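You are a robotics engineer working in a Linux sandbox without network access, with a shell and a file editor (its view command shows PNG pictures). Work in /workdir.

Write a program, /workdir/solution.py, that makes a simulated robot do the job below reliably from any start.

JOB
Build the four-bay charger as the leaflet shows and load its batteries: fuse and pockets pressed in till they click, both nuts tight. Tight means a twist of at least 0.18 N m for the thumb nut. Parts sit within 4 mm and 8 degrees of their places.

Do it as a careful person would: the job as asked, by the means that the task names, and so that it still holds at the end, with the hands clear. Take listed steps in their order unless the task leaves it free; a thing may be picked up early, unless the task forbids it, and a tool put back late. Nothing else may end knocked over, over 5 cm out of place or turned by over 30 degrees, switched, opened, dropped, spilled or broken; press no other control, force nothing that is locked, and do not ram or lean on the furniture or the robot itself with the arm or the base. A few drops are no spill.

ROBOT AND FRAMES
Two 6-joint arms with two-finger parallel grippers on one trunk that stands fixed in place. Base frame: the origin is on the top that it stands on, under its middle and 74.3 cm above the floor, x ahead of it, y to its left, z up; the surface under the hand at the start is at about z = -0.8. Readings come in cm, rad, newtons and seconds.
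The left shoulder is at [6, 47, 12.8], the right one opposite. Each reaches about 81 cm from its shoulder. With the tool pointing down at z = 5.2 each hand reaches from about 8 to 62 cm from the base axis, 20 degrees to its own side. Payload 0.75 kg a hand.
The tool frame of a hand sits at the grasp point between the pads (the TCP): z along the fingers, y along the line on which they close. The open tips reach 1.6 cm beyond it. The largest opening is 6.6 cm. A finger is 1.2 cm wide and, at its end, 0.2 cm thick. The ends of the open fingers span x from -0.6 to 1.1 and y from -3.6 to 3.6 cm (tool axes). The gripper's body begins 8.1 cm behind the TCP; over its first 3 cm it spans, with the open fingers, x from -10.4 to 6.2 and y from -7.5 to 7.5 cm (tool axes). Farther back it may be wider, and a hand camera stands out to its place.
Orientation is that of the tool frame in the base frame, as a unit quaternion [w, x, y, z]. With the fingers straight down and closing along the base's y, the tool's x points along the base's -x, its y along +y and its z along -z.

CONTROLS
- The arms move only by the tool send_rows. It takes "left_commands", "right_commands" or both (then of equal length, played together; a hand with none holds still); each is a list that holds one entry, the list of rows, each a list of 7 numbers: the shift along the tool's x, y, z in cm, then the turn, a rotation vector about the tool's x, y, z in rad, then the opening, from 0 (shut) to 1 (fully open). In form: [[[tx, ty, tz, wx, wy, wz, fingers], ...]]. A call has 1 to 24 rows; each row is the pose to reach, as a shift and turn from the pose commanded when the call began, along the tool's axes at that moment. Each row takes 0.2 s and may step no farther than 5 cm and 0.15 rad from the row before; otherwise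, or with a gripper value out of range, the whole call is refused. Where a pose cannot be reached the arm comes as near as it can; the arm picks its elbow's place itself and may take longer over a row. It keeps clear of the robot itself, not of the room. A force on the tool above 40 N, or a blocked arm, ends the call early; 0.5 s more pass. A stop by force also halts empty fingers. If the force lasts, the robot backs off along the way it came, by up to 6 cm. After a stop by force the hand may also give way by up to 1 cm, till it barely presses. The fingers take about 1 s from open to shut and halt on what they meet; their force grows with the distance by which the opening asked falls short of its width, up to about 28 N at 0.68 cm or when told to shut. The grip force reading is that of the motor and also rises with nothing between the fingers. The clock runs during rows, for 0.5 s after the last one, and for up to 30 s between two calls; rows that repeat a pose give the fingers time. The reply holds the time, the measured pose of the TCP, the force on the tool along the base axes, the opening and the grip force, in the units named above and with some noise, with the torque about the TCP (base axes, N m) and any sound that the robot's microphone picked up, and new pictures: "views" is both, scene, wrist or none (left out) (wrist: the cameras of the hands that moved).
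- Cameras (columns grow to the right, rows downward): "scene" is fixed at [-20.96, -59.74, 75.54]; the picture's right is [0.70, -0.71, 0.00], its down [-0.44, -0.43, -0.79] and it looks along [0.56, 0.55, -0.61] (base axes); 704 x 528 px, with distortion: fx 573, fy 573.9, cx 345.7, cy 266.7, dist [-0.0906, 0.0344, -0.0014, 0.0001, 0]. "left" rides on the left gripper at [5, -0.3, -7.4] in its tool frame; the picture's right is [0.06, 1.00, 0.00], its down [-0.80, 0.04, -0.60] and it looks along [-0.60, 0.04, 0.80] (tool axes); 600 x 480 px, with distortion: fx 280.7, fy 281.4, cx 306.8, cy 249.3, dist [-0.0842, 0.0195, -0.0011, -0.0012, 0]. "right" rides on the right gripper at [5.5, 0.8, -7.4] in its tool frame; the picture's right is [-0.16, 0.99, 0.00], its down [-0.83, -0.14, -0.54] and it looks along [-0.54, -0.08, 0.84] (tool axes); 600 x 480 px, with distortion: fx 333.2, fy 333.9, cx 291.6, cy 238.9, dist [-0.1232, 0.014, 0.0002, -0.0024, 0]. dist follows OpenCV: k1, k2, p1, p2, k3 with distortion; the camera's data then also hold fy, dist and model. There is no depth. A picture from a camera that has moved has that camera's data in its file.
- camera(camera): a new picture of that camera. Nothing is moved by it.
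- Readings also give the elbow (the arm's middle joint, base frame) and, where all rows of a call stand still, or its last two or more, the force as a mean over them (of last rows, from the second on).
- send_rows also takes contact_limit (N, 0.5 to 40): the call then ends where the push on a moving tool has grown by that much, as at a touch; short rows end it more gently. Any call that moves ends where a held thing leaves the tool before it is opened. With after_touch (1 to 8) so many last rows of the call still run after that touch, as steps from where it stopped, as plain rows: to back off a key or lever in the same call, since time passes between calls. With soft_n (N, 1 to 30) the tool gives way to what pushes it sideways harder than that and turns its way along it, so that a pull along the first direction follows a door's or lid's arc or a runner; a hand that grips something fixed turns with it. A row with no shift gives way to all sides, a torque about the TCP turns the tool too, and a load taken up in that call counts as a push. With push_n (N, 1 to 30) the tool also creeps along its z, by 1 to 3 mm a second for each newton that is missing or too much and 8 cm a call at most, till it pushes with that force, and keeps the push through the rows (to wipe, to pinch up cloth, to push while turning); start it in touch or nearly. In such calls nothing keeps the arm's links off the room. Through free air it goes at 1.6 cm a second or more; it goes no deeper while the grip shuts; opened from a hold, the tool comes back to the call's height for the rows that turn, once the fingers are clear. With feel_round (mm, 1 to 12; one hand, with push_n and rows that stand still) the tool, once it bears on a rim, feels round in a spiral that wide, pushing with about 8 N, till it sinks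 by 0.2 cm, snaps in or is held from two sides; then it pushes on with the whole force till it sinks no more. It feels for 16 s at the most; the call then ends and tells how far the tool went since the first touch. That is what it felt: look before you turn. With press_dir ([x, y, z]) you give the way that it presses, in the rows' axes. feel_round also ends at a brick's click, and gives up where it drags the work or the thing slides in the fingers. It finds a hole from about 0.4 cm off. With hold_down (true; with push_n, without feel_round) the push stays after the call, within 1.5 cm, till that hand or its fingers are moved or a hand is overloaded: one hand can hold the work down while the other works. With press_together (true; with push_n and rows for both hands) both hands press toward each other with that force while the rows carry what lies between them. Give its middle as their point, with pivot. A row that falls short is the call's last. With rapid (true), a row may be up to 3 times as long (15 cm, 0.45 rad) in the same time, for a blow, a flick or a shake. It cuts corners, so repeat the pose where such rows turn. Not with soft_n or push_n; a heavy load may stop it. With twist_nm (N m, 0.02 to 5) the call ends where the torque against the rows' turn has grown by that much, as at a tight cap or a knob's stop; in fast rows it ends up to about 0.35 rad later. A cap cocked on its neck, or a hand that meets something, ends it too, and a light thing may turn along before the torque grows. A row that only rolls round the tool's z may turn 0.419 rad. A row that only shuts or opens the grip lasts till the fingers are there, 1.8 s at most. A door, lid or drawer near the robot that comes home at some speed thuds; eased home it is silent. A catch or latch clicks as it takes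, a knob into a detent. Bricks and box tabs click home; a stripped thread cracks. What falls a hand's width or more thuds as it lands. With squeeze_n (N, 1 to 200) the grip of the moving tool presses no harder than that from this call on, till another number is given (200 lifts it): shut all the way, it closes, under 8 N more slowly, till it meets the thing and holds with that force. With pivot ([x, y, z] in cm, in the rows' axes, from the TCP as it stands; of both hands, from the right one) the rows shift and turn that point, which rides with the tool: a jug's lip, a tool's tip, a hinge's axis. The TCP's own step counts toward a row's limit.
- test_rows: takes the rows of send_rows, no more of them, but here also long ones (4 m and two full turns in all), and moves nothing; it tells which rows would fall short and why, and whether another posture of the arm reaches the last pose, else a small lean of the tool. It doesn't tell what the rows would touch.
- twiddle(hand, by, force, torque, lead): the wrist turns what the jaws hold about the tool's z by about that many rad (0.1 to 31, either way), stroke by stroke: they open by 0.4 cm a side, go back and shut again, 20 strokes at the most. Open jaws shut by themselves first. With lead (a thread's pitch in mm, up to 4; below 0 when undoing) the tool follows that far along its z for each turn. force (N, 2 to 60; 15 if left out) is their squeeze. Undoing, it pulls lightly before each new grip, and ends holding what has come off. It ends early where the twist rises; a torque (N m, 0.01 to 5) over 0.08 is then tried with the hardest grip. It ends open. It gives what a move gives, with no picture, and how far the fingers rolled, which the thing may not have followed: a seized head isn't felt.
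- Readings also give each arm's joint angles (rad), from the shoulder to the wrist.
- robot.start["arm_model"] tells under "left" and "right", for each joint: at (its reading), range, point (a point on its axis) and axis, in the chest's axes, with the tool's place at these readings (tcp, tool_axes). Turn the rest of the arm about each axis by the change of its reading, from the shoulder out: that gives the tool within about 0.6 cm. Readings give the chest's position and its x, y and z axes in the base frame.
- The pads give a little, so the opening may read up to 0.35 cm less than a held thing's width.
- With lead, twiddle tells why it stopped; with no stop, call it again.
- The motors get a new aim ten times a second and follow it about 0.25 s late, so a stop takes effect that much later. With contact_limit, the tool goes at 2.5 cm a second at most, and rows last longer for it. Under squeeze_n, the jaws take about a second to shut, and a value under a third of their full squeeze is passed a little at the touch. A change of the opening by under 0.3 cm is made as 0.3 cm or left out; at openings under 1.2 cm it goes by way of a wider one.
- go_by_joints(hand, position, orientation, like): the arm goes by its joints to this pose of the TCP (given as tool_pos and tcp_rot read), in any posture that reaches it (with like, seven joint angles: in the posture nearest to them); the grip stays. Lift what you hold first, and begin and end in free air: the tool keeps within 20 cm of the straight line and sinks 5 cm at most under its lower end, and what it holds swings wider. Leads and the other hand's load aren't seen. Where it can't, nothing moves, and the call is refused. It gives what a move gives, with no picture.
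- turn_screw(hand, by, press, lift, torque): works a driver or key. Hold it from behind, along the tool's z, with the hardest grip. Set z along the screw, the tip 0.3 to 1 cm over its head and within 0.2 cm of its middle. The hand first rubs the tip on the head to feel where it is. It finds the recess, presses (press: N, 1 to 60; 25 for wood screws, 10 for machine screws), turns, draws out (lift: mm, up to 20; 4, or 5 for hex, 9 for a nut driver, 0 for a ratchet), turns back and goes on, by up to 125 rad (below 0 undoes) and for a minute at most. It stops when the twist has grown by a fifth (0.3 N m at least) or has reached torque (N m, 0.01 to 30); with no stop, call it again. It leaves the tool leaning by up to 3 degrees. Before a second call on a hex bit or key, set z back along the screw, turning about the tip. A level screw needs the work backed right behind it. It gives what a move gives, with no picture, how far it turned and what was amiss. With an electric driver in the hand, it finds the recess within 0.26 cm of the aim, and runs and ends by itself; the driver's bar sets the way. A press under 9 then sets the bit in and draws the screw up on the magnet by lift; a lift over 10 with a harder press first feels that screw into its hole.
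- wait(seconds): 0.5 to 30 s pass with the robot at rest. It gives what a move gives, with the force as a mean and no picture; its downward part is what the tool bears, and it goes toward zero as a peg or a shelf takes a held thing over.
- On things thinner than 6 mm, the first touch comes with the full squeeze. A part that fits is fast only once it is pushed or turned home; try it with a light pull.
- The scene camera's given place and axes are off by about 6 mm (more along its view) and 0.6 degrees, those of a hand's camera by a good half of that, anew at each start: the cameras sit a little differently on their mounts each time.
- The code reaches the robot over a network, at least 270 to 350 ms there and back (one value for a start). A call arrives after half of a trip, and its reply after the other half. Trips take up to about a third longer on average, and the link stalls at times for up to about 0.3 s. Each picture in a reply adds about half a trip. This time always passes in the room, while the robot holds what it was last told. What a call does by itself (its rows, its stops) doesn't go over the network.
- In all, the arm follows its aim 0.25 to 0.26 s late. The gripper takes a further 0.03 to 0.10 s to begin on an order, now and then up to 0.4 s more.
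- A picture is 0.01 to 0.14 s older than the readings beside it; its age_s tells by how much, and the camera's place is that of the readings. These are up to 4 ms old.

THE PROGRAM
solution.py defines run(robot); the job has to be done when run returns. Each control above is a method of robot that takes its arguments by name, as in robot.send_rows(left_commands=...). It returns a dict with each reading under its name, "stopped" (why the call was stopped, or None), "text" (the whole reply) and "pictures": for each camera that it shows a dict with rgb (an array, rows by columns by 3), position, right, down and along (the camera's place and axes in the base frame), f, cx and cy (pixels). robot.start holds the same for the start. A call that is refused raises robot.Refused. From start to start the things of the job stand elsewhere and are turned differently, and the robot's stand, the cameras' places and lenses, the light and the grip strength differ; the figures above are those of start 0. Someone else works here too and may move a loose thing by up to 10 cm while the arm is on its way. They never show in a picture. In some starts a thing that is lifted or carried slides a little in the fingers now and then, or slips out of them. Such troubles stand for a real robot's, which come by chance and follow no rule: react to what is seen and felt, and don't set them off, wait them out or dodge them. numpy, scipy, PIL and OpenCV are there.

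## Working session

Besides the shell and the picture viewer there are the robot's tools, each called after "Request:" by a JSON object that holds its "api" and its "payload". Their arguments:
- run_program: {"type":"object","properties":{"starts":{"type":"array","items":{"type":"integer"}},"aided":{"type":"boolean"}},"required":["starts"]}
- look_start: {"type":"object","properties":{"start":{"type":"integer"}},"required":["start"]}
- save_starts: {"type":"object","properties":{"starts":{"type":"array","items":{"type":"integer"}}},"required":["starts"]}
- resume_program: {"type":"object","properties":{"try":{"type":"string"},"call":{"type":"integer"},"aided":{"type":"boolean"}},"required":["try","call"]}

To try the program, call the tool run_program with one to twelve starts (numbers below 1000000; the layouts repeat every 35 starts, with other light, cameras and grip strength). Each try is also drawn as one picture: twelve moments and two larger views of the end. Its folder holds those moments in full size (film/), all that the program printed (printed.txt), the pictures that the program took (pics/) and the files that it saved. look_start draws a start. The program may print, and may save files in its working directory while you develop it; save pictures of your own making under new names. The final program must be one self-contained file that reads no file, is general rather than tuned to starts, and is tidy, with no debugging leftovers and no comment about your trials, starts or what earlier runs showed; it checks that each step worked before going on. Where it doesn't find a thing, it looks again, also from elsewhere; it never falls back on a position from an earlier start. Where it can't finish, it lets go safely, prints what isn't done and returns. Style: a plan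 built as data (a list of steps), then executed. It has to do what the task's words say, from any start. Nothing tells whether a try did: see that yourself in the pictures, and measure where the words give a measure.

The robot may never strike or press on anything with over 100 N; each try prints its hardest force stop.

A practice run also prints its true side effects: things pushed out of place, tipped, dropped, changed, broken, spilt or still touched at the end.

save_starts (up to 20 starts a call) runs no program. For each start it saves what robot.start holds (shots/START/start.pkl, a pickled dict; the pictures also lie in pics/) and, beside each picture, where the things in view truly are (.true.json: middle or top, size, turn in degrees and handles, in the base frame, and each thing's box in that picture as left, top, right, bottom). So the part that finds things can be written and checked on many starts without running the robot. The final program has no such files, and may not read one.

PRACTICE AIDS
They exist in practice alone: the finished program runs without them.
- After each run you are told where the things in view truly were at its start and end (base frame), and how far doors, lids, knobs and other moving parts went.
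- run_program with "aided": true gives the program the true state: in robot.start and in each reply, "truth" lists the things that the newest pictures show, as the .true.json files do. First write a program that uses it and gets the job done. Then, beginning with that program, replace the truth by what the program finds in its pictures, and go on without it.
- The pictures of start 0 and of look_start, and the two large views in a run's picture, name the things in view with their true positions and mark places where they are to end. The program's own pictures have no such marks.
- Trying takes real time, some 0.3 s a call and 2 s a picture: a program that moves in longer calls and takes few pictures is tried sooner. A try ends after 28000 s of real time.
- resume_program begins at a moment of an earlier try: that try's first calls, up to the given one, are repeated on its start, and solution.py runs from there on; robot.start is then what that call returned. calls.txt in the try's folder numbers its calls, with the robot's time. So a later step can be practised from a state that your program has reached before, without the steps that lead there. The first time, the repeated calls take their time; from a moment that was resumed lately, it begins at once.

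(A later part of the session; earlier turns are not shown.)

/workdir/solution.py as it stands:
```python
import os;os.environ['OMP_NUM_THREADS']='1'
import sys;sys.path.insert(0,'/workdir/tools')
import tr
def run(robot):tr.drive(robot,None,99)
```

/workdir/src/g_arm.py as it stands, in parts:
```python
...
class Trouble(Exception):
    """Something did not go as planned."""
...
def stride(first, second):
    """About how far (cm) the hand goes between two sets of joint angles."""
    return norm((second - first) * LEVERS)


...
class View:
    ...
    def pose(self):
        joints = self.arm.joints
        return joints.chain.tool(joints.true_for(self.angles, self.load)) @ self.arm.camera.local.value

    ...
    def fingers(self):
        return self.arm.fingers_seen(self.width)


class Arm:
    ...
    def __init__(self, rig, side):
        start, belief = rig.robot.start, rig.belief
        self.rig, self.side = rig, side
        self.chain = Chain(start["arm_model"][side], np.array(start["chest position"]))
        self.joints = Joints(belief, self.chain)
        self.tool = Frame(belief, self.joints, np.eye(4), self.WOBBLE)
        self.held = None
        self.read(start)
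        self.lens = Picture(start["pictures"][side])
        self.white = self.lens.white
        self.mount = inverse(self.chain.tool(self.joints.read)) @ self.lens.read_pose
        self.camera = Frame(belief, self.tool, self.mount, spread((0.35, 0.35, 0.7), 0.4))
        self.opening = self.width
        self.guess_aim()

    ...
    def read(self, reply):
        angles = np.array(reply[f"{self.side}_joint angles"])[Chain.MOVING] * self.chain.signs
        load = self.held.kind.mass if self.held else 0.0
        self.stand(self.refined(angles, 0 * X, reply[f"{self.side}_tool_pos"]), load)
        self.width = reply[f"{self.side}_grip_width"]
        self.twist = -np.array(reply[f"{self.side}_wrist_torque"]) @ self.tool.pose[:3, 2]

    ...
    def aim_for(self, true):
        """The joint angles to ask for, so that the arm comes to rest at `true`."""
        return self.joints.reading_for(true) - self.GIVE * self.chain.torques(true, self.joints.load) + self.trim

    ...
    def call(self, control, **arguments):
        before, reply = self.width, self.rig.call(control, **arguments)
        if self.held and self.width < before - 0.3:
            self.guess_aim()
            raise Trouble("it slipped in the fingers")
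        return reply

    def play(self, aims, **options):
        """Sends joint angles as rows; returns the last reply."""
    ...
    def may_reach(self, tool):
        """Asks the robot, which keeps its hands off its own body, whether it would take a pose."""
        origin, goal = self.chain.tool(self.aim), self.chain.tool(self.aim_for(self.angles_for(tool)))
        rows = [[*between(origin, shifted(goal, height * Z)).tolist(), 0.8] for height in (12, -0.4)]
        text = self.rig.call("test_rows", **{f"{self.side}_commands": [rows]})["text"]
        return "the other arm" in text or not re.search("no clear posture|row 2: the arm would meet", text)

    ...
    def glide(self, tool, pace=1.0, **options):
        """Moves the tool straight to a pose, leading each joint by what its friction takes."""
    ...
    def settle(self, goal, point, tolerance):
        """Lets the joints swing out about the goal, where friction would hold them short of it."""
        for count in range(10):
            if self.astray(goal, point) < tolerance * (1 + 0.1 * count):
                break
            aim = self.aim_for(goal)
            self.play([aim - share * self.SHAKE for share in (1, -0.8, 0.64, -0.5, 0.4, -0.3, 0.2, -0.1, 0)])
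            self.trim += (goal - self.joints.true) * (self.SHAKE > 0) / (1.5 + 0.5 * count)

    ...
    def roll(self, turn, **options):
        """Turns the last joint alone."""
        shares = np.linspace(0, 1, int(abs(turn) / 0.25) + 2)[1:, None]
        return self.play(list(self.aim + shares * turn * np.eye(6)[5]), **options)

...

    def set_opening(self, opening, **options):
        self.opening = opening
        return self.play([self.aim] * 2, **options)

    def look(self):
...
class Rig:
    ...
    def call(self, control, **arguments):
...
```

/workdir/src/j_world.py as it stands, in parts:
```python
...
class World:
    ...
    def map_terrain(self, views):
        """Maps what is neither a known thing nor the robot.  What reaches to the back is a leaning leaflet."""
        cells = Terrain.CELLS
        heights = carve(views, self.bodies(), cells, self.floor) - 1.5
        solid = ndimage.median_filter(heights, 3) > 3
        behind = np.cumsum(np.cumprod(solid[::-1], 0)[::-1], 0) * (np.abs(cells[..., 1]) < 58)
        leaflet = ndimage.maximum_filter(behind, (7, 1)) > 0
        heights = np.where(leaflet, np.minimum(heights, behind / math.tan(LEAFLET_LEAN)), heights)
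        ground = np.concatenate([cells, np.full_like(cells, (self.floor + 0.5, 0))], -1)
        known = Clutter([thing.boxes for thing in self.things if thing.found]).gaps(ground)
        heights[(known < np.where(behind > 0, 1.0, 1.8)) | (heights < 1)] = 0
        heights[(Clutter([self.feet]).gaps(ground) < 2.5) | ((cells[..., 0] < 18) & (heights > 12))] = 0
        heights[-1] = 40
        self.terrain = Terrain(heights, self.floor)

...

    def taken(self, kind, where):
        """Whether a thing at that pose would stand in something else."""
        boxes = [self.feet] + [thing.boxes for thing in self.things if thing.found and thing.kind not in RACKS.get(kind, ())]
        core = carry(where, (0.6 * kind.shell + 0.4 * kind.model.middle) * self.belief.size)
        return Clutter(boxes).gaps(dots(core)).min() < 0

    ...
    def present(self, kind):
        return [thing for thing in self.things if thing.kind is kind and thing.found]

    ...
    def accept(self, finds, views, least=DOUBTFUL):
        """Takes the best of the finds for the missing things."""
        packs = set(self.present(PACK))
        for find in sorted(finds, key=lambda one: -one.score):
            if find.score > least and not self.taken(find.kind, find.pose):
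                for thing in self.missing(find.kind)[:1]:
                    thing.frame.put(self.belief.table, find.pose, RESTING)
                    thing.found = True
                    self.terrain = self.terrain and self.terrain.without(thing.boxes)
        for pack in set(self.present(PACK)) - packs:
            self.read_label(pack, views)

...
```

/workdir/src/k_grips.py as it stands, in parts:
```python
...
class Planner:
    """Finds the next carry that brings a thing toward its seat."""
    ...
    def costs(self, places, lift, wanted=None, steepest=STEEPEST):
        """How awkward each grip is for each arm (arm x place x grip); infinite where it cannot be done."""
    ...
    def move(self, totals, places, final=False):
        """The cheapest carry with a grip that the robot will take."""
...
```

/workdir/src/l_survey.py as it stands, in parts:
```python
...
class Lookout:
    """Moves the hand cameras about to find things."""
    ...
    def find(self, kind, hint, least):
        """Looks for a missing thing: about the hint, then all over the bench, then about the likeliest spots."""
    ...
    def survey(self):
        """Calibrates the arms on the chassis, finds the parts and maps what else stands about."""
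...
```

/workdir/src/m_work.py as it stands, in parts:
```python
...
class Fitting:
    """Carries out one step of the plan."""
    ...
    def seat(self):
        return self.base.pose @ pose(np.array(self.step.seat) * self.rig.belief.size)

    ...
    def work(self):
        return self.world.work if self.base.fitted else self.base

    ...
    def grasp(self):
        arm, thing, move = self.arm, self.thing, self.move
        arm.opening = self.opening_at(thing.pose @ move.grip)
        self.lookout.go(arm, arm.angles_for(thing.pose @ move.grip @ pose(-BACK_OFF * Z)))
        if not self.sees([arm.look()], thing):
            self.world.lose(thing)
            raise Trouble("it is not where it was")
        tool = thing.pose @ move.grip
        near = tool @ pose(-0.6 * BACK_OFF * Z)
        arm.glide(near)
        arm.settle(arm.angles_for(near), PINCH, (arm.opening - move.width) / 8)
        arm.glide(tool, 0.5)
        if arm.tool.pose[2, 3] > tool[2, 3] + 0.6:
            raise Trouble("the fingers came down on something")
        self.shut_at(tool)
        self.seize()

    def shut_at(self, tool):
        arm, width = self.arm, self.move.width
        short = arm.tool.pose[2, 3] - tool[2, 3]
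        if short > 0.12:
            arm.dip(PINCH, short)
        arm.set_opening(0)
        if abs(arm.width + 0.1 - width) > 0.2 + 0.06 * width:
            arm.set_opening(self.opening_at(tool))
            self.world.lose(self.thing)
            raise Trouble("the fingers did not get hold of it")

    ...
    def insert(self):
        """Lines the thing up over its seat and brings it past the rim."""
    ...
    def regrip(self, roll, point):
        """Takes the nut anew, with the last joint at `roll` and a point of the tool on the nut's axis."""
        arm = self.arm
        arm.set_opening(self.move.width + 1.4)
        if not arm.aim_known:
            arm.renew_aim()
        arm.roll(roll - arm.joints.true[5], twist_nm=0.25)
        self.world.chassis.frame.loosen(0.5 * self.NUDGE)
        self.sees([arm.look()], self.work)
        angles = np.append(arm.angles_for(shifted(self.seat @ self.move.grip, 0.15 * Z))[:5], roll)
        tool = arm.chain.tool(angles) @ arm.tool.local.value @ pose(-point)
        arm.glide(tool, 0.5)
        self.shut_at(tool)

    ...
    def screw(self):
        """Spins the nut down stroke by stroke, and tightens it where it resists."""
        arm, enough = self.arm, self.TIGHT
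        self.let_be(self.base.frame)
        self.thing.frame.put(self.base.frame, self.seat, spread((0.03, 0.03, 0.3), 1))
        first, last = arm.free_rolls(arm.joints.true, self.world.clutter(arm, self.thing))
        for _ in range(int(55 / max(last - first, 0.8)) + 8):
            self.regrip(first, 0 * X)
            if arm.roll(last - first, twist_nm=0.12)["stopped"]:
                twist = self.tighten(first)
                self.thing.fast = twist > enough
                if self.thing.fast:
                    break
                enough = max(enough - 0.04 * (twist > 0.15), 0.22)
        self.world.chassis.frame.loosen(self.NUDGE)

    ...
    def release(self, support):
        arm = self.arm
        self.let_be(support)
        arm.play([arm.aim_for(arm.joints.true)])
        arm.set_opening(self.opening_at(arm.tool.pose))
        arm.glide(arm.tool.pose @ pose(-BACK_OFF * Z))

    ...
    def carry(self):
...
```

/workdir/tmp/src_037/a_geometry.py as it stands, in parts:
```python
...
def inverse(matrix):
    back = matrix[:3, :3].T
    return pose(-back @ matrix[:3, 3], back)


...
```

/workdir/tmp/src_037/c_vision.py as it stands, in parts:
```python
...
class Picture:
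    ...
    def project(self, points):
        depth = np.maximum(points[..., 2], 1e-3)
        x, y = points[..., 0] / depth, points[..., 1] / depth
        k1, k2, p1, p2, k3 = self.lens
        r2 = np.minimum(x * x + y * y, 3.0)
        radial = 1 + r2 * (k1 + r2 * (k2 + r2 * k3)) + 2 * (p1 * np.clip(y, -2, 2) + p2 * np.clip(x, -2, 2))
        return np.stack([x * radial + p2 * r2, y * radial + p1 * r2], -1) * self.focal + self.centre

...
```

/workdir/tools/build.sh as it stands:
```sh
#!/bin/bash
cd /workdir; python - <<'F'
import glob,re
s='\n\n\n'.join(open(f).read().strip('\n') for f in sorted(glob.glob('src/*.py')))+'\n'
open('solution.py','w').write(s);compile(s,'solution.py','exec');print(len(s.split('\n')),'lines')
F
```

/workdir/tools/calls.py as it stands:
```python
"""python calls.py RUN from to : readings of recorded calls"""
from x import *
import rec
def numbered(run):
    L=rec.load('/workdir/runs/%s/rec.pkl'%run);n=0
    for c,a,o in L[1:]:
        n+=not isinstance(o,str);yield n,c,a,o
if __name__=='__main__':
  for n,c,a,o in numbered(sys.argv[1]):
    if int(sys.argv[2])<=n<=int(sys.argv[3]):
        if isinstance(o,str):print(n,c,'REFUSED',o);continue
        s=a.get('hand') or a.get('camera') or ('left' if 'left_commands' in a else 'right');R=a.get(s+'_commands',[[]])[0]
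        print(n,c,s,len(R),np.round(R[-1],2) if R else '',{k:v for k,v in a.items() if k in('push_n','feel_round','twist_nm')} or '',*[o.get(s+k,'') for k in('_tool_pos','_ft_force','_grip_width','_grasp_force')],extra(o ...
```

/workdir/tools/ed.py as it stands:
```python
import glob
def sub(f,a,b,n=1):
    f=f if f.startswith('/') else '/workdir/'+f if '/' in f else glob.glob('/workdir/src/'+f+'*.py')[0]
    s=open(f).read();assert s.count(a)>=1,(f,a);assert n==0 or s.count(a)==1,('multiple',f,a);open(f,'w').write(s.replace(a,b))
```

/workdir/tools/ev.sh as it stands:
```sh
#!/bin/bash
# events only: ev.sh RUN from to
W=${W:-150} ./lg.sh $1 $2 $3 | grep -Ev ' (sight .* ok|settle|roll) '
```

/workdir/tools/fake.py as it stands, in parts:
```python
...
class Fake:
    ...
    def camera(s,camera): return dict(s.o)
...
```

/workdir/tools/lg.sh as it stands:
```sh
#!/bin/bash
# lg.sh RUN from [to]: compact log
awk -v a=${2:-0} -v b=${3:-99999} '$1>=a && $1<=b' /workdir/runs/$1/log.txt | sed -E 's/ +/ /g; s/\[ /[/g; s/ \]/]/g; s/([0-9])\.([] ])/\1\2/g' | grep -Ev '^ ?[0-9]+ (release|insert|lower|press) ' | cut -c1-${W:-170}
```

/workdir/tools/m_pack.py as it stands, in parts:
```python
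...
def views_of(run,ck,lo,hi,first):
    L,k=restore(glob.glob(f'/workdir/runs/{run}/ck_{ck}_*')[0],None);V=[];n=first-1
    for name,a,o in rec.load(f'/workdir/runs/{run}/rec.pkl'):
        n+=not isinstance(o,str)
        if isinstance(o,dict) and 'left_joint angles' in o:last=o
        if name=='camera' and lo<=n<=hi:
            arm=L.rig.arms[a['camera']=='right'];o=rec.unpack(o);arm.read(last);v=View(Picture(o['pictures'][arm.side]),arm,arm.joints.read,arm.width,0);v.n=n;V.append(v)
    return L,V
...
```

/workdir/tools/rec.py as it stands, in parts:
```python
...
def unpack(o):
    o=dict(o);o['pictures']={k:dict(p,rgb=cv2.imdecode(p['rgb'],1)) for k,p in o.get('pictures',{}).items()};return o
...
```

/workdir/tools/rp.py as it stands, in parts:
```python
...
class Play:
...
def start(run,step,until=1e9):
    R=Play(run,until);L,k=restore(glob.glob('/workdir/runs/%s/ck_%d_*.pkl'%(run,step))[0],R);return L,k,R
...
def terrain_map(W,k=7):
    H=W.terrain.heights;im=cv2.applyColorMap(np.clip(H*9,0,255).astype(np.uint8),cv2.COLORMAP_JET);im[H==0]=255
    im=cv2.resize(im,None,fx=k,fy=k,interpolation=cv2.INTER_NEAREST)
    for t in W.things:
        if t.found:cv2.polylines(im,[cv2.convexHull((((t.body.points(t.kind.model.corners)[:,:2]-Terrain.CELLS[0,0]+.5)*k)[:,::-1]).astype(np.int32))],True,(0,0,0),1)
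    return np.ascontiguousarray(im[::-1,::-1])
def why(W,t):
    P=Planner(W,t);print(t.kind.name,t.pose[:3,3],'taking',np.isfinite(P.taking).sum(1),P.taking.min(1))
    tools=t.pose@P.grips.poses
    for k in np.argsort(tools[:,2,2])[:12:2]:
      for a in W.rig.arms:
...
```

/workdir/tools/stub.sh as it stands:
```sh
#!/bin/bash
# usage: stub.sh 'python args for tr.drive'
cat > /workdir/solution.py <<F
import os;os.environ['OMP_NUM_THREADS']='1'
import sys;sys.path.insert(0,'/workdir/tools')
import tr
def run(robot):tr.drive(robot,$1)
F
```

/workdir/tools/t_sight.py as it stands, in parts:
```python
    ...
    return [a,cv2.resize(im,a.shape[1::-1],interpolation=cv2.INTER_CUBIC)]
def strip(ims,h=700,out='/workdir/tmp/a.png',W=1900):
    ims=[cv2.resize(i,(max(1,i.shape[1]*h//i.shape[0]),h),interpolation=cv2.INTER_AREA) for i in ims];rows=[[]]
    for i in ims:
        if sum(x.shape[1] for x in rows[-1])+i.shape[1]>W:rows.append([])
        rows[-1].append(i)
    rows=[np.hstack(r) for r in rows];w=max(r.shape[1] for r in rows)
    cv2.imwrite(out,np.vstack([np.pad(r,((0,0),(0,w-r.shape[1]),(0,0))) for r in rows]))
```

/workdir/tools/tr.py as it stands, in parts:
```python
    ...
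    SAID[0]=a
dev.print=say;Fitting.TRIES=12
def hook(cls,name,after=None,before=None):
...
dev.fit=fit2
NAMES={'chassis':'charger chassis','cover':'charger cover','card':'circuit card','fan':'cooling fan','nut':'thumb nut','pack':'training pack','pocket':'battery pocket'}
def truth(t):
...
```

```bash
cd /workdir/tools; cat > tnut.py <<'F'
from calls import *
a,b=int(sys.argv[2]),int(sys.argv[3]);out=[];prev=None
for n,m,k,o in numbered(sys.argv[1]):
    if a<=n<=b and m=='camera':
        T=o.get('truth',[]);s=' '.join('%s%s y%d t%d'%(t['name'][-3:],str(t['centre']).replace(' ',''),t['yaw'],t.get('tilt',0)) for t in T if t['name']=='charger chassis' or t['name']=='thumb nut' and t['centre'][2]>3)
        if s!=prev:print(n,s)
        prev=s
F
python tnut.py 039_start13 436 575;  W=130 ./ev.sh 039_start13 572 900 | head -40
```

```text
436 sis[31.5,-7.9,2.9] y-99 t0 nut[32.9,0.6,12.0] y86 t2
439 sis[31.5,-7.9,2.9] y-99 t0 nut[33.0,0.9,8.4] y86 t1
445 sis[31.5,-7.8,2.9] y-99 t0 nut[32.8,0.8,6.8] y86 t0
446 sis[31.5,-7.8,2.9] y-99 t0 nut[32.8,0.8,6.8] y87 t0
449 sis[31.5,-7.8,2.9] y-99 t0 nut[32.8,0.8,6.8] y86 t0
456 sis[31.3,-7.9,2.9] y-97 t0 nut[32.4,0.7,6.7] y-85 t0
463 sis[31.3,-7.9,2.9] y-97 t0 nut[32.4,0.7,6.7] y105 t0
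469 sis[31.2,-8.0,2.9] y-97 t0 nut[32.2,0.7,6.6] y-68 t0
476 sis[31.1,-8.1,2.9] y-96 t0 nut[32.0,0.6,6.6] y120 t0
482 sis[30.9,-8.1,2.9] y-95 t0 nut[31.7,0.6,6.6] y-50 t0
488 sis[30.8,-8.2,2.9] y-95 t0 nut[31.6,0.5,6.5] y139 t0
495 sis[30.7,-8.2,2.9] y-94 t0 nut[31.4,0.5,6.5] y-33 t0
501 sis[30.6,-8.3,2.9] y-94 t0 nut[31.2,0.5,6.4] y156 t0
507 sis[30.5,-8.3,2.9] y-93 t0 nut[31.0,0.4,6.4] y-12 t0
514 sis[30.4,-8.4,2.9] y-92 t0 nut[30.8,0.3,6.3] y173 t0
520 sis[30.4,-8.4,2.9] y-92 t0 nut[30.8,0.3,6.3] y2 t0
526 sis[30.4,-8.4,2.9] y-92 t0 nut[30.8,0.3,6.2] y-169 t0
533 sis[30.4,-8.4,2.9] y-92 t0 nut[30.7,0.3,6.2] y20 t0
539 sis[30.4,-8.4,2.9] y-92 t0 nut[30.7,0.3,6.1] y-154 t0
546 sis[30.4,-8.4,2.9] y-92 t0 nut[30.7,0.3,6.1] y35 t0
553 sis[30.0,-7.2,2.9] y-94 t0 nut[30.7,1.5,6.1] y98 t0
560 sis[30.0,-7.2,2.9] y-94 t0 nut[30.5,1.5,6.1] y71 t0
 572 sight r cover FAIL 0.48 n492 s0.7 [0 0 0 0 0 0] T[0 8 -1] t0
 572 sight r cover FAIL 0.48 n493 s0.8 [0 0 0 0 0 0] T[0 8 -1] t0
 572 work seen in 6 T[0 8 -1] t0
 588 search 0.79 [30 2 6] [-0 0 1] T[-1 8 -2] t0 | 0.78 [30 2 6] [-0 -0 1] T[-1 8 -3] t0
 647 search 0.75 [30 2 6] [0 0 1] T[-1 8 -2] t0 | 0.30 [37 0 0] [0.5 -0.8 0.2] 
 663 search 0.78 [30 2 6] [-0 0 1] T[-1 9 -3] t0 | 0.78 [30 2 6] [0 -0 1] T[-1 9 -2] t0
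 679 search 0.31 [40 -43 0] [0.5 -0.9 0] | 0.31 [40 -44 0] [0.9 -0.5 0] 
 679 CARRY nut right via [23 -26] from [46 -28] tilt 30 30 w2.31 cost 9.1
 685 dip 0.13 
 686 grasp [0.3 0 1.1 -0 0.1 0] w2.25
 694 dip 0.10 [0.6 0.1 -0.1 0.1 0.1 0.1] F[-1 2 7] w2.25
 697 CARRY nut right final from [23 -26] tilt 0 0 w2.31 cost 4.0
 703 grasp [0.5 0 1.9 -0 0.1 0] w2.25
 715 sight l stud FAIL 0.20 n13 s0.2 [0 0 0 0 0 0] 
 715 sight r stud FAIL 0.00 n0 s0.0 [0 0 0 0 0 0] 
 720 dip 0.61 [-0.6 0 15.8 0.3 0.5 0.2] F[0 3 5] w2.25
 721 dip 0.32 0.08 [-1.6 0.4 15.8 0.3 0.5 0.2] F[-2 -3 6] w2.25
 722 dip 0.12 0.13 [-1.5 0.3 15.6 0.2 0.3 0.2] F[-4 -9 5] w2.24
 723 dip 0.12 0.2 [-2.1 0.5 15.4 0.2 0.4 0.3] F[2 3 11] w2.24
 725 sight l stud FAIL 0.00 n0 s0.0 [0 0 0 0 0 0] 
 725 sight r stud FAIL 0.00 n0 s0.0 [0 0 0 0 0 0] 
 725 !! The nut: it came down on the rim.
 746 sight l cover FAIL 0.45 n403 s1.0 [0 0 0 0 0 0] T[0 8 -1] t0
 746 sight l cover FAIL 0.51 n308 s1.0 [0 0 0 0 0 0] T[0 8 -1] t0
 746 sight l cover FAIL 0.44 n411 s1.1 [0 0 0 0 0 0] T[0 8 -1] t0
 746 sight l cover FAIL 0.51 n309 s1.0 [0 0 0 0 0 0] T[0 8 -1] t0
 746 work seen in 5 T[0 8 -1] t0
 746 CARRY nut right final from [33 -44] tilt 19 1 w2.24 cost 6.6
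 751 sight r stud FAIL 0.54 n27 s2.5 [0 0 0 0 0 0] 
 756 sight l stud FAIL 0.26 n24 s0.4 [0 0 0 0 0 0] 
 756 sight r stud FAIL 0.00 n0 s0.0 [0 0 0 0 0 0] 
 762 dip 0.62 [-0.7 0.1 16.5 0.1 0.3 0] F[-2 -3 7] w2.23
 763 dip 0.26 0.08 [-2.2 1 16.1 0.1 0.3 0] F[-1 0 9] w2.21
 764 dip 0.12 0.13 [-2.4 1.2 15.9 0.1 0.5 0.1] F[-2 -4 9] w2.21
 765 dip 0.12 0.2 [-2.4 1.1 14.8 0.3 0.3 0.1] F[-1 -2 8] w2.21
 767 sight l stud FAIL 0.00 n0 s0.0 [0 0 0 0 0 0] 
 767 sight r stud FAIL 0.00 n0 s0.0 [0 0 0 0 0 0] 
 767 !! The nut: it came down on the rim.
 789 work seen in 6 T[0 7 -1] t0
 789 CARRY nut right final from [33 -44] tilt 19 2 w2.21 cost 5.6
```

```bash
cd /workdir/tools; W=150 ./lg.sh 039_start0 604 640 | grep -v "sight . cover ok" | head -20; python calls.py 039_start0 611 616 | cut -c1-150; W=150 ./ev.sh 039_start0 760 1100 | grep -v "dip\|grasp\|snap\|push\|check" | head -50
```

```text
 608 check [0 0 0 -0 0 -0] F[0 0 -4] w4.38
 608 STEP 10
 608 CARRY nut right via [14 -6] from [63 -7] tilt 32 30 w2.37 cost 9.9
 611 sight r nut ok 0.86 n146 s1.0 [-2.3 -1.2 0.1 0.2 -0.1 0] T[2 1 -5] t0
 614 settle 2 0.233
 615 !! The nut: the fingers came down on something.
 616 CARRY nut right via [19 -2] from [63 -7] tilt 32 30 w2.37 cost 9.9
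 620 sight r nut ok 0.77 n183 s1.9 [0.2 -0.1 1.7 -0.2 0.1 -0.4] T[2 1 -3] t0
 621 settle 0 0.037
 623 grasp [-1 0 -0.2 0 0 -0] w2.27
 625 sight r nut ok 0.49 n218 s0.8 [0.9 0.4 0.4 -0.6 1.3 -0] T[2 1 -3] t0
 628 sight r nut ok 0.68 n218 s0.3 [-0.4 -0.2 -0.1 -0.1 0.2 0.1] T[-2 1 -3] t2
 631 dip 0.17 [-0.2 -0.7 0.7 0 -0.2 -0.2] F[2 1 10] w2.27
 634 CARRY nut left final from [19 -2] tilt 0 0 w2.37 cost 3.8
 637 sight l nut ok 0.76 n163 s1.2 [0.2 -1.5 0.2 -0.3 -0.2 -0.4] T[-1 2 -4] t0
 638 settle 0 0.119
 640 grasp [-0.2 -0 1.2 0 0 0] w2.27
611 camera right 0       
612 send_rows right 4 [-0.56  0.2   2.58 -0.   -0.   -0.    0.66]  [60.66, -7.94, 3.61] [-9.4, -6.9, -0.6] 4.38 0.1 
613 send_rows right 9 [ 0.35 -0.19 -0.74  0.    0.01  0.    0.66]  [60.75, -7.88, 3.95] [5.1, 4.1, -0.1] 4.38 0.2 
614 send_rows right 9 [ 0.07 -0.23 -0.07  0.    0.   -0.    0.66]  [60.65, -7.8, 3.92] [-5.3, -4.5, -2.6] 4.38 0.1 
615 send_rows right 8 [-0.52  0.06  3.68 -0.   -0.01 -0.    0.66]  [61.9, -6.85, 1.31] [-11.1, -7.6, 1.2] 4.38 0.1 
616 send_rows right 9 [ 1.44 -0.35 -8.    0.01  0.03  0.    0.66]  [59.16, -8.27, 7.17] [0.7, 0.1, -2.1] 4.38 0.1 
 764 tighten 0.37 
 764 screw [0 0 0 -0 -0 0] F[-1 -1 1] w2.27
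 769 STEP 11
 771 CARRY pocket left via [26 46] from [28 42] tilt 38 52 w3.49 cost 11.3
 790 CARRY pocket left final from [26 46] tilt 53 37 w2.31 cost 5.7
 816 CARRY pocket left final from [34 23] tilt 1 0 w2.31 cost 3.0
 827 STEP 12
 829 CARRY pocket left via [26 43] from [16 15] tilt 38 52 w3.49 cost 12.2
 850 CARRY pocket left final from [26 43] tilt 53 38 w2.31 cost 5.8
 880 STEP 13
 882 CARRY pocket left via [25 42] from [16 58] tilt 46 45 w3.49 cost 14.2
 902 CARRY pocket left final from [25 42] tilt 53 38 w2.31 cost 5.8
 930 CARRY pocket left final from [34 15] tilt 1 0 w2.31 cost 3.1
 943 STEP 14
 943 !! The pocket: no grip brings it to its seat.
 943 !! The pocket: no grip brings it to its seat.
 943 !! The pocket: no grip brings it to its seat.
 958 search 0.66 [12 32 -0] [-0 -1 0] | 0.66 [12 32 -0] [-0 -1 0] 
 959 !! The pocket: no grip brings it to its seat.
 961 !! The pocket: no grip brings it to its seat.
 966 CARRY pocket left via [24 -0] from [11 30] tilt 1 0 w3.49 cost 30.4
 976 sight l pocket FAIL 0.35 n324 s1.8 [0 0 0 0 0 0] 
 985 CARRY pocket right via [10 -11] from [24 -0] tilt 23 68 w3.49 cost 13.2
1006 STEP 15
1006 CARRY pack left final from [31 -10] tilt 15 15 w1.48 cost 3.8
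1037 STEP 16
1037 CARRY pack left final from [36 -10] tilt 22 23 w1.48 cost 4.6
1069 STEP 17
1069 CARRY pack right via [21 -1] from [40 -11] tilt 1 0 w1.48 cost 7.6
1090 CARRY pack left final from [21 -0] tilt 0 0 w1.48 cost 3.2
```

```bash
cd /workdir/tools; export OMP_NUM_THREADS=1
diff -rq ../src ../tmp/src_037 | wc -l; cat > ../tmp/q.py <<'F'
import sys;sys.path.insert(0,'/workdir/tools')
from rp import *
L,k,R=start('039_start0',14);W=L.world
t=[t for t in W.present(POCKET) if not t.fitted][0]
why(W,t);print(t.pose.round(2))
F=Fitting(L,PLAN[14]);P=Planner(W,t);s=P.costs(F.seat@t.kind.twins,F.rim+2.5);print(np.isfinite(s).sum((1,2)),s.min((1,2)))
cv2.imwrite('/workdir/tmp/a.png',terrain_map(W,5))
for n,m,a,o in numbered('039_start0'):
    if m=='test_rows' and 943<n<970:print(n,rec.unpack(o)['text'][:150].replace('\n',' | '))
F
python ../tmp/q.py
```

```text
7
pocket [10.45 30.41 -0.1 ] taking [0 0] [inf inf]
   left room 0.29 terrain 1.20(50) boxes -0.81(54) floor 0.75
   left room 0.32 terrain 0.02(21) boxes 0.13(58) floor 0.75
   left room 0.37 terrain -0.26(22) boxes 1.82(58) floor 0.76
   left room 0.39 terrain -0.91(46) boxes 1.89(61) floor 0.77
   left room 0.30 terrain 0.98(21) boxes -0.52(58) floor 0.75
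   left room 0.42 terrain -0.49(18) boxes 1.83(14) floor 0.71
[[-0.84 -0.    0.55 10.45]
 [ 0.55  0.01  0.84 30.41]
 [-0.01  1.   -0.01 -0.1 ]
 [ 0.    0.    0.    1.  ]]
[288 144] [1.21 1.98]
959 left hand would fall short: row 2 (row 2: the arm would meet the robot's body; short by 4.3 cm and 0.0 rad; no clear posture reaches the last pose fro
960 left hand would fall short: row 2 (row 2: the arm would meet the robot's body; short by 4.3 cm and 0.0 rad; no clear posture reaches the last pose fro
961 left hand would fall short: row 2 (row 2: the arm would meet the robot's body; short by 4.0 cm and 0.0 rad; no clear posture reaches the last pose fro
962 left hand would fall short: row 1, 2 (row 1: joint 6 at its end (1 is at the shoulder); short by 5.9 cm and 1.309 rad; another posture of the arm reac
963 left hand would fall short: row 1, 2 (row 1: joint 6 at its end (1 is at the shoulder); short by 5.9 cm and 1.309 rad; another posture of the arm reac
964 left hand would fall short: row 1, 2 (row 1: joint 6 at its end (1 is at the shoulder); short by 5.9 cm and 1.309 rad; another posture of the arm reac
965 left hand would fall short: row 1, 2 (row 1: joint 6 at its end (1 is at the shoulder); short by 5.9 cm and 1.309 rad; another posture of the arm reac
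966 left hand would fall short: row 1, 2 (row 1: joint 6 at its end (1 is at the shoulder); short by 5.9 cm and 1.309 rad; another posture of the arm reac
```

View /workdir/tmp/a.png

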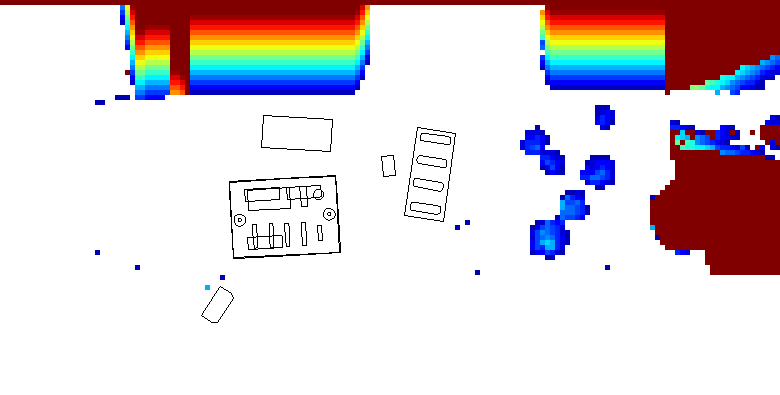

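```bash
cd /workdir/tools; export OMP_NUM_THREADS=1; grep -n "^SURE\|^DOUBTFUL" ../src/*.py; python - <<'F'
from ed import *
sub('j_','''        heights[-1] = 40
''','''        patches, _ = ndimage.label(heights > 0)
        heights[np.bincount(patches.ravel())[patches] < 4] = 0
        heights[-1] = 40
''')
sub('j_','''    def taken(self, kind, where):
        """Whether a thing at that pose would stand in something else."""
        boxes = [self.feet] + [thing.boxes for thing in self.things if thing.found and thing.kind not in RACKS.get(kind, ())]
''','''    def taken(self, kind, where, sure=False):
        """Whether a thing at that pose would stand in something else; one that is surely seen may be in the work."""
        hosts = {thing.kind for thing in self.things if sure and thing.fitted} - {kind} | set(RACKS.get(kind, ()))
        boxes = [self.feet] + [thing.boxes for thing in self.things if thing.found and thing.kind not in hosts]
''')
sub('j_','not self.taken(find.kind, find.pose):','not self.taken(find.kind, find.pose, find.score > SURE):')
sub('g_','''"no clear posture|row 2: the arm would meet"''','''r"no clear posture|\\(row 2: the arm would meet"''')
sub('g_','''    def set_opening(self, opening, **options):
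        self.opening = opening
        return self.play([self.aim] * 2, **options)
''','''    def set_opening(self, opening):
        """Moves the fingers.  Their jolt frees the joints, which would creep on if they were still led."""
        self.opening = opening
        self.play([self.aim - self.lead] * 2)
''')
sub('m_','''    def shut_at(self, tool):''','''    def shut_at(self, tool, tolerance=0.12):''')
sub('m_','        if short > 0.12:\n','        if short > tolerance:\n')
sub('m_','''        arm.glide(tool, 0.5)
        self.shut_at(tool)

    def tighten''','''        arm.glide(tool, 0.5)
        self.shut_at(tool, 0.35)

    def tighten''')
sub('m_','self.seat @ self.move.grip, 0.15 * Z','self.seat @ self.move.grip, 0.1 * Z')
sub('m_','''            if arm.roll(last - first, twist_nm=0.12)["stopped"]:
''','''            resisted = arm.roll(last - first, twist_nm=0.12)["stopped"]
            if arm.width < self.move.width - 0.5:
                raise Trouble("the fingers slid off it")
            if resisted:
''')
F
grep -n "set_opening" ../src/*.py *.py | cut -c1-140; python - <<'F'
from calls import *
import collections
# how long do finger moves take when the first row also moves the arm?
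for n,m,a,o in numbered('039_start11'):
    if m=='send_rows' and 100<n<200:
        k=[x for x in a if 'commands' in x][0];r=np.array(a[k][0]);s=k.split('_')[0]
        if len(r)==2 and not r[:,:6].round(3).any():print(n,r[0,6].round(2),round(o['time']-t,1),o[s+'_grip_width'],o[s+'_grasp_force'],end=' | ')
    if not isinstance(o,str):t=o.get('time',0) or t
F
```

```text
../src/i_detect.py:6:SURE, DOUBTFUL = 0.47, 0.35                        # scores above which a find is beyond doubt, and worth a try
../src/g_arm.py:355:    def set_opening(self, opening):
../src/m_work.py:184:        arm.set_opening(0)
../src/m_work.py:186:            arm.set_opening(self.opening_at(tool))
../src/m_work.py:272:        arm.set_opening(self.move.width + 1.4)
../src/m_work.py:322:        arm.set_opening(self.opening_at(arm.tool.pose))
tr.py:72:        DROP[0]=0;_play(s,aims[:RNG.integers(1,len(aims))]);log('DROP',s.held.kind.name,s.held.body.middle.round());s.set_opening(m
x.py:19:        o=a.set_opening(0);print('shut',a.width,round(m.width,2),extra(o))
103 0.0 1.9 0.62 33.0 | 122 0.42 1.9 2.73 0.1 | 132 0.0 1.7 0.62 33.3 | 156 0.36 1.7 2.34 0.0 | 166 0.0 1.7 0.62 33.0 | 190 0.36 1.5 2.34 0.1 | 
```

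```bash
cd /workdir/tools; export OMP_NUM_THREADS=1; python - <<'F'
from ed import *
sub('g_','''        self.opening = opening
        self.play([self.aim - self.lead] * 2)
''','''        if stride(0, self.lead) > 0.3:
            self.play([self.aim - self.lead])
        self.opening = opening
        self.play([self.aim] * 2)
''')
sub('m_','''        arm.play([arm.aim_for(arm.joints.true)])
''','''        arm.relax()
''')
sub('g_','''    def set_opening(self, opening):''','''    def relax(self):
        """Aims at where the arm is, so that it presses on nothing."""
        self.play([self.aim_for(self.joints.true)])
        self.lead = np.zeros(6)

    def set_opening(self, opening):''')
sub('g_','''            self.trim += (goal - self.joints.true)''','''            self.lead = np.zeros(6)
            self.trim += (goal - self.joints.true)''') if 0 else 0
sub('tools/tr.py','Fitting.TRIES=12','Fitting.TRIES=18')
F
sed -n '/def glide/,/def rise/p' ../src/g_arm.py
```

```text
    def glide(self, tool, pace=1.0, **options):
        """Moves the tool straight to a pose, leading each joint by what its friction takes."""
        here = self.tool.pose
        step = between(here, tool)
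        count = int(max(norm(step[:3]) / pace, norm(step[3:]) / 0.08)) + 1
        course = self.angles_for(np.array([here @ nudge(step * k / count) for k in range(count + 1)]))
        course = np.clip(np.unwrap(course, axis=0), self.chain.low - 0.02, self.chain.high + 0.02)
        lead, aims = self.lead, []
        for before, angles in zip(course, course[1:]):
            lead = np.where(np.abs(angles - course[0]) > 1e-3, np.sign(angles - before) * self.friction, lead)
            aims.append(self.aim_for(angles) + lead)
        return self.play(self.rows_along(aims[:1], 4.0) + aims[1:], **options)

    def rise(self, clutter):
```

```bash
cd /workdir/tools; export OMP_NUM_THREADS=1; ./build.sh && ./stub.sh "None,99" && cd ../tmp && python -c "
import sys;sys.path.insert(0,'/workdir/tools')
from rp import *
L,k,R=start('039_start13',9);W=L.world;F=Fitting(L,PLAN[9]);print(W.taken(NUT,F.seat),W.taken(NUT,F.seat,True))
R=Play('039_start0',95);L=Lookout(World(Rig(R)))
try:L.survey();print('survey ok',(L.world.terrain.heights>0).sum())
except End:print('end')
"
```

```text
2782 lines
True False
survey ok 2659
```

Request:
{"api": "run_program", "payload": {"starts": [13,15,17,19], "aided": true}}

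```text
start 13: the program ran to its end; ended at 2203 s after 1143 calls; force stops 0; side effects: none; picture: runs/040_start13/film.png
truly, at the start (base frame, cm): charger chassis middle [31.5, -7.9, 2.9], turned -99.0 degrees; power supply middle [47.7, 13.8, 0.9], turned -42.0 degrees; circuit card middle [46.0, 5.0, 1.8], turned 83.0 degrees; circuit card middle [45.6, 1.5, 1.8], turned 83.0 degrees; circuit card middle [45.6, -0.8, 1.8], turned 80.0 degrees; circuit card middle [43.9, -4.2, 1.8], turned 79.0 degrees; cooling fan middle [40.2, -21.4, 1.2], turned -90.0 degrees; capacitor middle [17.7, -33.2, 1.0], turned 76.0 degrees; charger cover middle [46.8, 36.7, 3.0], turned -156.0 degrees; training pack middle [24.1, -38.4, 3.5], turned 75.0 degrees; training pack middle [28.6, -39.6, 3.5], turned -105.0 degrees; training pack middle [33.0, -40.7, 3.5], turned 75.0 degrees; training pack middle [37.4, -41.9, 3.5], turned 75.0 degrees; fuse middle [12.5, -5.9, -0.3], turned -27.0 degrees; thumb nut middle [45.9, -29.2, 0.0], turned 116.0 degrees; thumb nut middle [24.9, -31.0, 0.0], turned -175.0 degrees
truly, at the end (base frame, cm): charger chassis middle [31.4, -7.9, 2.9], turned -99.0 degrees; charger cover middle [31.3, -7.8, 3.8], turned 81.0 degrees; training pack middle [35.2, -12.5, 9.3], turned -99.0 degrees; training pack middle [27.4, -2.9, 9.3], turned -100.0 degrees; training pack middle [36.5, -4.5, 9.3], turned -99.0 degrees; training pack middle [26.0, -11.0, 9.3], turned -100.0 degrees; thumb nut middle [30.0, -16.5, 6.1], turned -93.0 degrees; thumb nut middle [32.8, 0.8, 6.1], turned -52.0 degrees; battery pocket middle [36.6, -4.5, 6.2], turned 81.0 degrees; battery pocket middle [26.0, -11.1, 6.2], turned 81.0 degrees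; battery pocket middle [27.3, -3.0, 6.2], turned 81.0 degrees; battery pocket middle [35.3, -12.5, 6.2], turned -99.0 degrees; loading coil middle [37.8, -52.6, 1.7], turned 136.0 degrees; battery holder middle [30.8, -40.1, 0.3], turned -15.0 degrees; knurled collar middle [32.6, -57.0, -0.1], turned 134.0 degrees; insulator middle [43.2, -60.0, 0.1], turned -35.0 degrees
DONE
cpu 158

start 15: the program ran to its end; ended at 2261 s after 1183 calls; force stops 0; side effects: none; picture: runs/040_start15/film.png
truly, at the start (base frame, cm): charger chassis middle [27.2, -12.5, 3.4], turned -94.0 degrees; power supply middle [21.4, 10.8, 1.5], turned 104.0 degrees; circuit card middle [40.5, -11.9, 2.4], turned 88.0 degrees; circuit card middle [40.7, -14.0, 2.4], turned 86.0 degrees; circuit card middle [40.2, -18.8, 2.4], turned 88.0 degrees; circuit card middle [40.1, -22.2, 2.4], turned 88.0 degrees; cooling fan middle [42.8, -30.3, 1.8], turned 23.0 degrees; capacitor middle [15.0, -35.2, 1.6], turned 127.0 degrees; charger cover middle [54.8, 21.1, 3.6], turned 103.0 degrees; training pack middle [20.4, -47.1, 4.0], turned 95.0 degrees; training pack middle [24.8, -46.7, 4.0], turned 92.0 degrees; training pack middle [29.2, -46.4, 4.0], turned 95.0 degrees; training pack middle [33.6, -46.0, 4.0], turned 95.0 degrees; fuse middle [46.8, -38.7, 0.3], turned 18.0 degrees; thumb nut middle [39.8, 13.6, 0.7], turned 40.0 degrees; thumb nut middle [25.1, -36.7, 0.7], turned -71.0 degrees
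truly, at the end (base frame, cm): charger chassis middle [26.6, -12.8, 3.4], turned -93.0 degrees; charger cover middle [26.6, -12.9, 4.3], turned 87.0 degrees; training pack middle [22.0, -16.5, 9.6], turned -93.0 degrees; training pack middle [30.9, -17.0, 9.6], turned -93.0 degrees; training pack middle [22.4, -8.7, 9.6], turned -93.0 degrees; training pack middle [31.3, -9.2, 9.6], turned -93.0 degrees; thumb nut middle [26.1, -21.3, 6.5], turned -146.0 degrees; thumb nut middle [27.1, -4.4, 6.5], turned -124.0 degrees; battery pocket middle [31.3, -9.2, 6.6], turned -93.0 degrees; battery pocket middle [22.4, -8.8, 6.6], turned 87.0 degrees; battery pocket middle [21.9, -16.6, 6.6], turned -93.0 degrees; battery pocket middle [30.9, -17.1, 6.6], turned -93.0 degrees; battery holder middle [26.9, -46.6, 0.9], turned 4.0 degrees; fuse holder middle [36.9, -31.5, 0.8], turned -47.0 degrees; loading coil middle [40.9, -60.3, 2.4], turned 46.0 degrees; new display middle [41.2, 61.8, 2.5], turned -94.0 degrees
DONE
cpu 151

start 17: the program ran to its end; ended at 2960 s after 1419 calls; force stops 0; side effects: none; picture: runs/040_start17/film.png
truly, at the start (base frame, cm): charger chassis middle [34.2, -4.3, 3.3], turned -93.0 degrees; power supply middle [27.1, -23.4, 1.4], turned -31.0 degrees; circuit card middle [46.7, 2.1, 2.2], turned 86.0 degrees; circuit card middle [46.9, -0.1, 2.2], turned 81.0 degrees; circuit card middle [46.3, -3.5, 2.2], turned 81.0 degrees; circuit card middle [45.8, -6.9, 2.2], turned 81.0 degrees; cooling fan middle [42.6, -18.8, 1.7], turned 34.0 degrees; capacitor middle [47.2, 14.1, 1.4], turned 179.0 degrees; charger cover middle [44.0, 36.2, 3.4], turned -161.0 degrees; training pack middle [37.0, -33.2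, 3.8], turned 62.0 degrees; training pack middle [40.9, -35.3, 3.8], turned 62.0 degrees; training pack middle [44.7, -37.3, 3.8], turned 62.0 degrees; training pack middle [48.5, -39.4, 3.8], turned 60.0 degrees; fuse middle [56.1, -24.9, 0.2], turned 151.0 degrees; thumb nut middle [18.6, -44.1, 0.5], turned -35.0 degrees; thumb nut middle [27.9, -16.7, 0.5], turned -20.0 degrees
truly, at the end (base frame, cm): charger chassis middle [33.9, -4.1, 3.3], turned -92.0 degrees; circuit card middle [46.8, 2.6, 1.4], turned 81.0 degrees; charger cover middle [34.0, -4.1, 4.2], turned 88.0 degrees; training pack middle [38.5, -0.4, 9.3], turned -92.0 degrees; training pack middle [29.6, 0.0, 9.3], turned -92.0 degrees; training pack middle [38.3, -8.2, 9.3], turned -92.0 degrees; training pack middle [29.3, -7.9, 9.3], turned -92.0 degrees; thumb nut middle [33.6, -12.4, 6.3], turned 152.0 degrees; thumb nut middle [34.2, 4.2, 6.3], turned 89.0 degrees; battery pocket middle [38.3, -8.1, 6.4], turned 88.0 degrees; battery pocket middle [29.6, -0.1, 6.4], turned -92.0 degrees; battery pocket middle [29.4, -7.8, 6.4], turned -92.0 degrees; battery pocket middle [38.5, -0.4, 6.4], turned 88.0 degrees; knurled collar middle [33.2, -48.5, 0.5], turned 56.0 degrees; loading coil middle [38.2, -53.4, 2.3], turned 62.0 degrees; battery holder middle [42.8, -36.3, 0.8], turned -28.0 degrees
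209 The card: it is not where it was.
241 The card: no grip brings it to its seat.
GAVE UP at step 3 the card could not be fitted
613 The nut: it came down on the rim.
DONE
cpu 228

start 19: the program ran to its end; ended at 2226 s after 1152 calls; force stops 0; side effects: none; picture: runs/040_start19/film.png
truly, at the start (base frame, cm): charger chassis middle [26.7, 2.5, 2.8], turned 93.0 degrees; power supply middle [43.3, 16.5, 0.8], turned -19.0 degrees; circuit card middle [44.6, 7.3, 1.7], turned 93.0 degrees; circuit card middle [44.8, 3.6, 1.7], turned 93.0 degrees; circuit card middle [45.0, -0.2, 1.7], turned 93.0 degrees; circuit card middle [45.3, -3.9, 1.7], turned -88.0 degrees; cooling fan middle [33.7, -14.8, 1.1], turned -120.0 degrees; capacitor middle [44.2, -20.9, 0.8], turned 130.0 degrees; charger cover middle [40.0, 33.7, 3.0], turned 106.0 degrees; training pack middle [18.4, -34.7, 3.5], turned 73.0 degrees; training pack middle [23.0, -36.1, 3.5], turned 73.0 degrees; training pack middle [27.5, -37.5, 3.5], turned 72.0 degrees; training pack middle [32.1, -38.9, 3.5], turned 73.0 degrees; fuse middle [24.7, -16.0, -0.5], turned -131.0 degrees; thumb nut middle [46.7, -34.3, -0.1], turned 82.0 degrees; thumb nut middle [45.8, -15.5, -0.1], turned -3.0 degrees
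truly, at the end (base frame, cm): charger chassis middle [26.3, 2.4, 2.8], turned 92.0 degrees; charger cover middle [26.3, 2.4, 3.8], turned -88.0 degrees; training pack middle [31.2, 6.9, 9.5], turned 92.0 degrees; training pack middle [21.4, 6.5, 9.5], turned 91.0 degrees; training pack middle [31.4, -1.7, 9.5], turned 92.0 degrees; training pack middle [21.6, -2.0, 9.5], turned 92.0 degrees; thumb nut middle [26.6, -6.7, 6.2], turned 64.0 degrees; thumb nut middle [26.1, 11.5, 6.2], turned -15.0 degrees; battery pocket middle [31.3, -1.7, 6.3], turned -89.0 degrees; battery pocket middle [21.6, -2.0, 6.3], turned -88.0 degrees; battery pocket middle [21.4, 6.5, 6.3], turned -89.0 degrees; battery pocket middle [31.1, 6.8, 6.3], turned -88.0 degrees; loading coil middle [41.1, -46.9, 1.5], turned 88.0 degrees; knurled collar middle [37.0, -51.9, -0.3], turned 122.0 degrees; battery holder middle [25.2, -36.8, 0.2], turned -17.0 degrees; cross hub middle [23.5, -53.4, -0.1], turned -123.0 degrees
162 The card: it came down on the rim.
DONE
cpu 160
```

```bash
cd /workdir/tools; export OMP_NUM_THREADS=1; rm -rf ../tmp/src_040; cp -r ../src ../tmp/src_040; W=150 ./ev.sh 040_start17 90 300 | grep -v "dip\|check\|no grip" | head -30; python - <<'F'
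from calls import *
prev=None
for n,m,k,o in numbered('040_start17'):
    if n<260 and (m=='camera' or n==0):
        T=[t for t in o.get('truth',[]) if t['name']=='circuit card' and t['centre'][0]>43 and t['centre'][1]>-2]
        s=' '.join('%s y%d t%d'%(str(t['centre']).replace(' ',''),t['yaw'],t.get('tilt',0)) for t in T)
        if s and s!=prev:print(n,s);prev=s
F
cat > shots.py <<'F'
"""python shots.py RUN x y z half call.. : crops about a base point from camera calls"""
from rp import *
run=sys.argv[1];p=np.array(sys.argv[2:5],float);h=float(sys.argv[5]);want=[int(a) for a in sys.argv[6:]];ims=[]
L,_,R=start(run,0)
for n,m,k,o in R.L:
    if isinstance(o,str):continue
    if m!='camera':
        if 'left_joint angles' in o:[a.read(o) for a in L.rig.arms]
        continue
    if n in want or len(want)==2 and want[0]<=n<=want[1]:
        a=L.rig.arms[k['camera']=='right'];im=rec.unpack(o)['pictures'][k['camera']]['rgb'];q=carry(inverse(a.camera.pose),p);c=a.lens.project(q);r=h*300/q[2]
        if q[2]>2 and 0<c[0]<600 and 0<c[1]<480:
            s=150/r;im=cv2.warpAffine(np.ascontiguousarray(im[...,::-1]),np.array([[s,0,150-s*c[0]],[0,s,150-s*c[1]]]),(300,300),flags=cv2.INTER_CUBIC);cv2.putText(im,str(n),(3,14),0,.5,(0,0,255));ims.append(im)
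ims=ims[:8];ims+=[ims[0]*0]*(-len(ims)%4*(len(ims)>4));cv2.imwrite('/workdir/tmp/a.png',np.vstack([np.hstack(ims[i:i+4]) for i in range(0,len(ims),4)]))
F
python shots.py 040_start17 46.8 2 2 6 205 226
```

```text
 100 size 0.947 missing []
 100 STEP 0
 100 CARRY card right final from [46 -7] tilt 8 8 w0.76 cost 3.8
 109 grasp [-1.2 -0 3.5 -0 -0.4 0] w0.66
 132 STEP 1
 132 CARRY card right final from [47 -4] tilt 15 15 w0.76 cost 4.3
 141 grasp [1.4 0 -0.9 -0 -0 0] w0.66
 173 STEP 2
 173 CARRY card right final from [47 -0] tilt 23 23 w0.76 cost 5.9
 182 grasp [0.7 0 2.4 -0 0.2 -0] w0.66
 204 STEP 3
 204 CARRY card left final from [47 2] tilt 15 15 w0.76 cost 5.1
 209 sight l card FAIL 0.39 n305 s3.4 [0 0 0 0 0 0] T[4 -7 4] t64
 209 !! The card: it is not where it was.
 226 work seen in 7 T[3 -1 -10] t0
 241 search 0.54 [47 3 1] [-1 0 0] T[5 0 -7] t64 | 0.53 [47 2 1] [0.9 0 0.4] T[5 -2 -4] t64
 260 search 0.55 [47 3 1] [1 -0 0.2] T[5 0 -6] t64 | 0.54 [47 2 1] [0.9 0 0.4] T[5 -2 -3] t64
 277 search 0.58 [47 2 1] [-0.9 -0 0.4] T[6 -1 -3] t64 | 0.57 [47 2 1] [-0.9 -0 0.4] T[6 -1 -3] t64
 296 search 0.60 [47 2 1] [0.9 -0 0.4] T[5 -2 -2] t64 | 0.60 [47 2 1] [-0.9 0 0.4] T[5 -2 -2] t64
 296 STEP 4
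 296 CARRY power supply right final from [27 -24] tilt 7 7 w3.79 cost 3.5
5 [46.7,2.1,2.2] y86 t0 [46.9,-0.1,2.2] y81 t0
111 [46.7,1.9,2.2] y85 t0 [46.8,-0.2,2.2] y81 t0
143 [46.7,1.9,2.2] y85 t0 [46.8,-0.3,2.2] y81 t0
184 [46.8,2.6,1.4] y81 t64 [46.9,-0.1,5.3] y81 t0
187 [46.8,2.6,1.4] y81 t64
```

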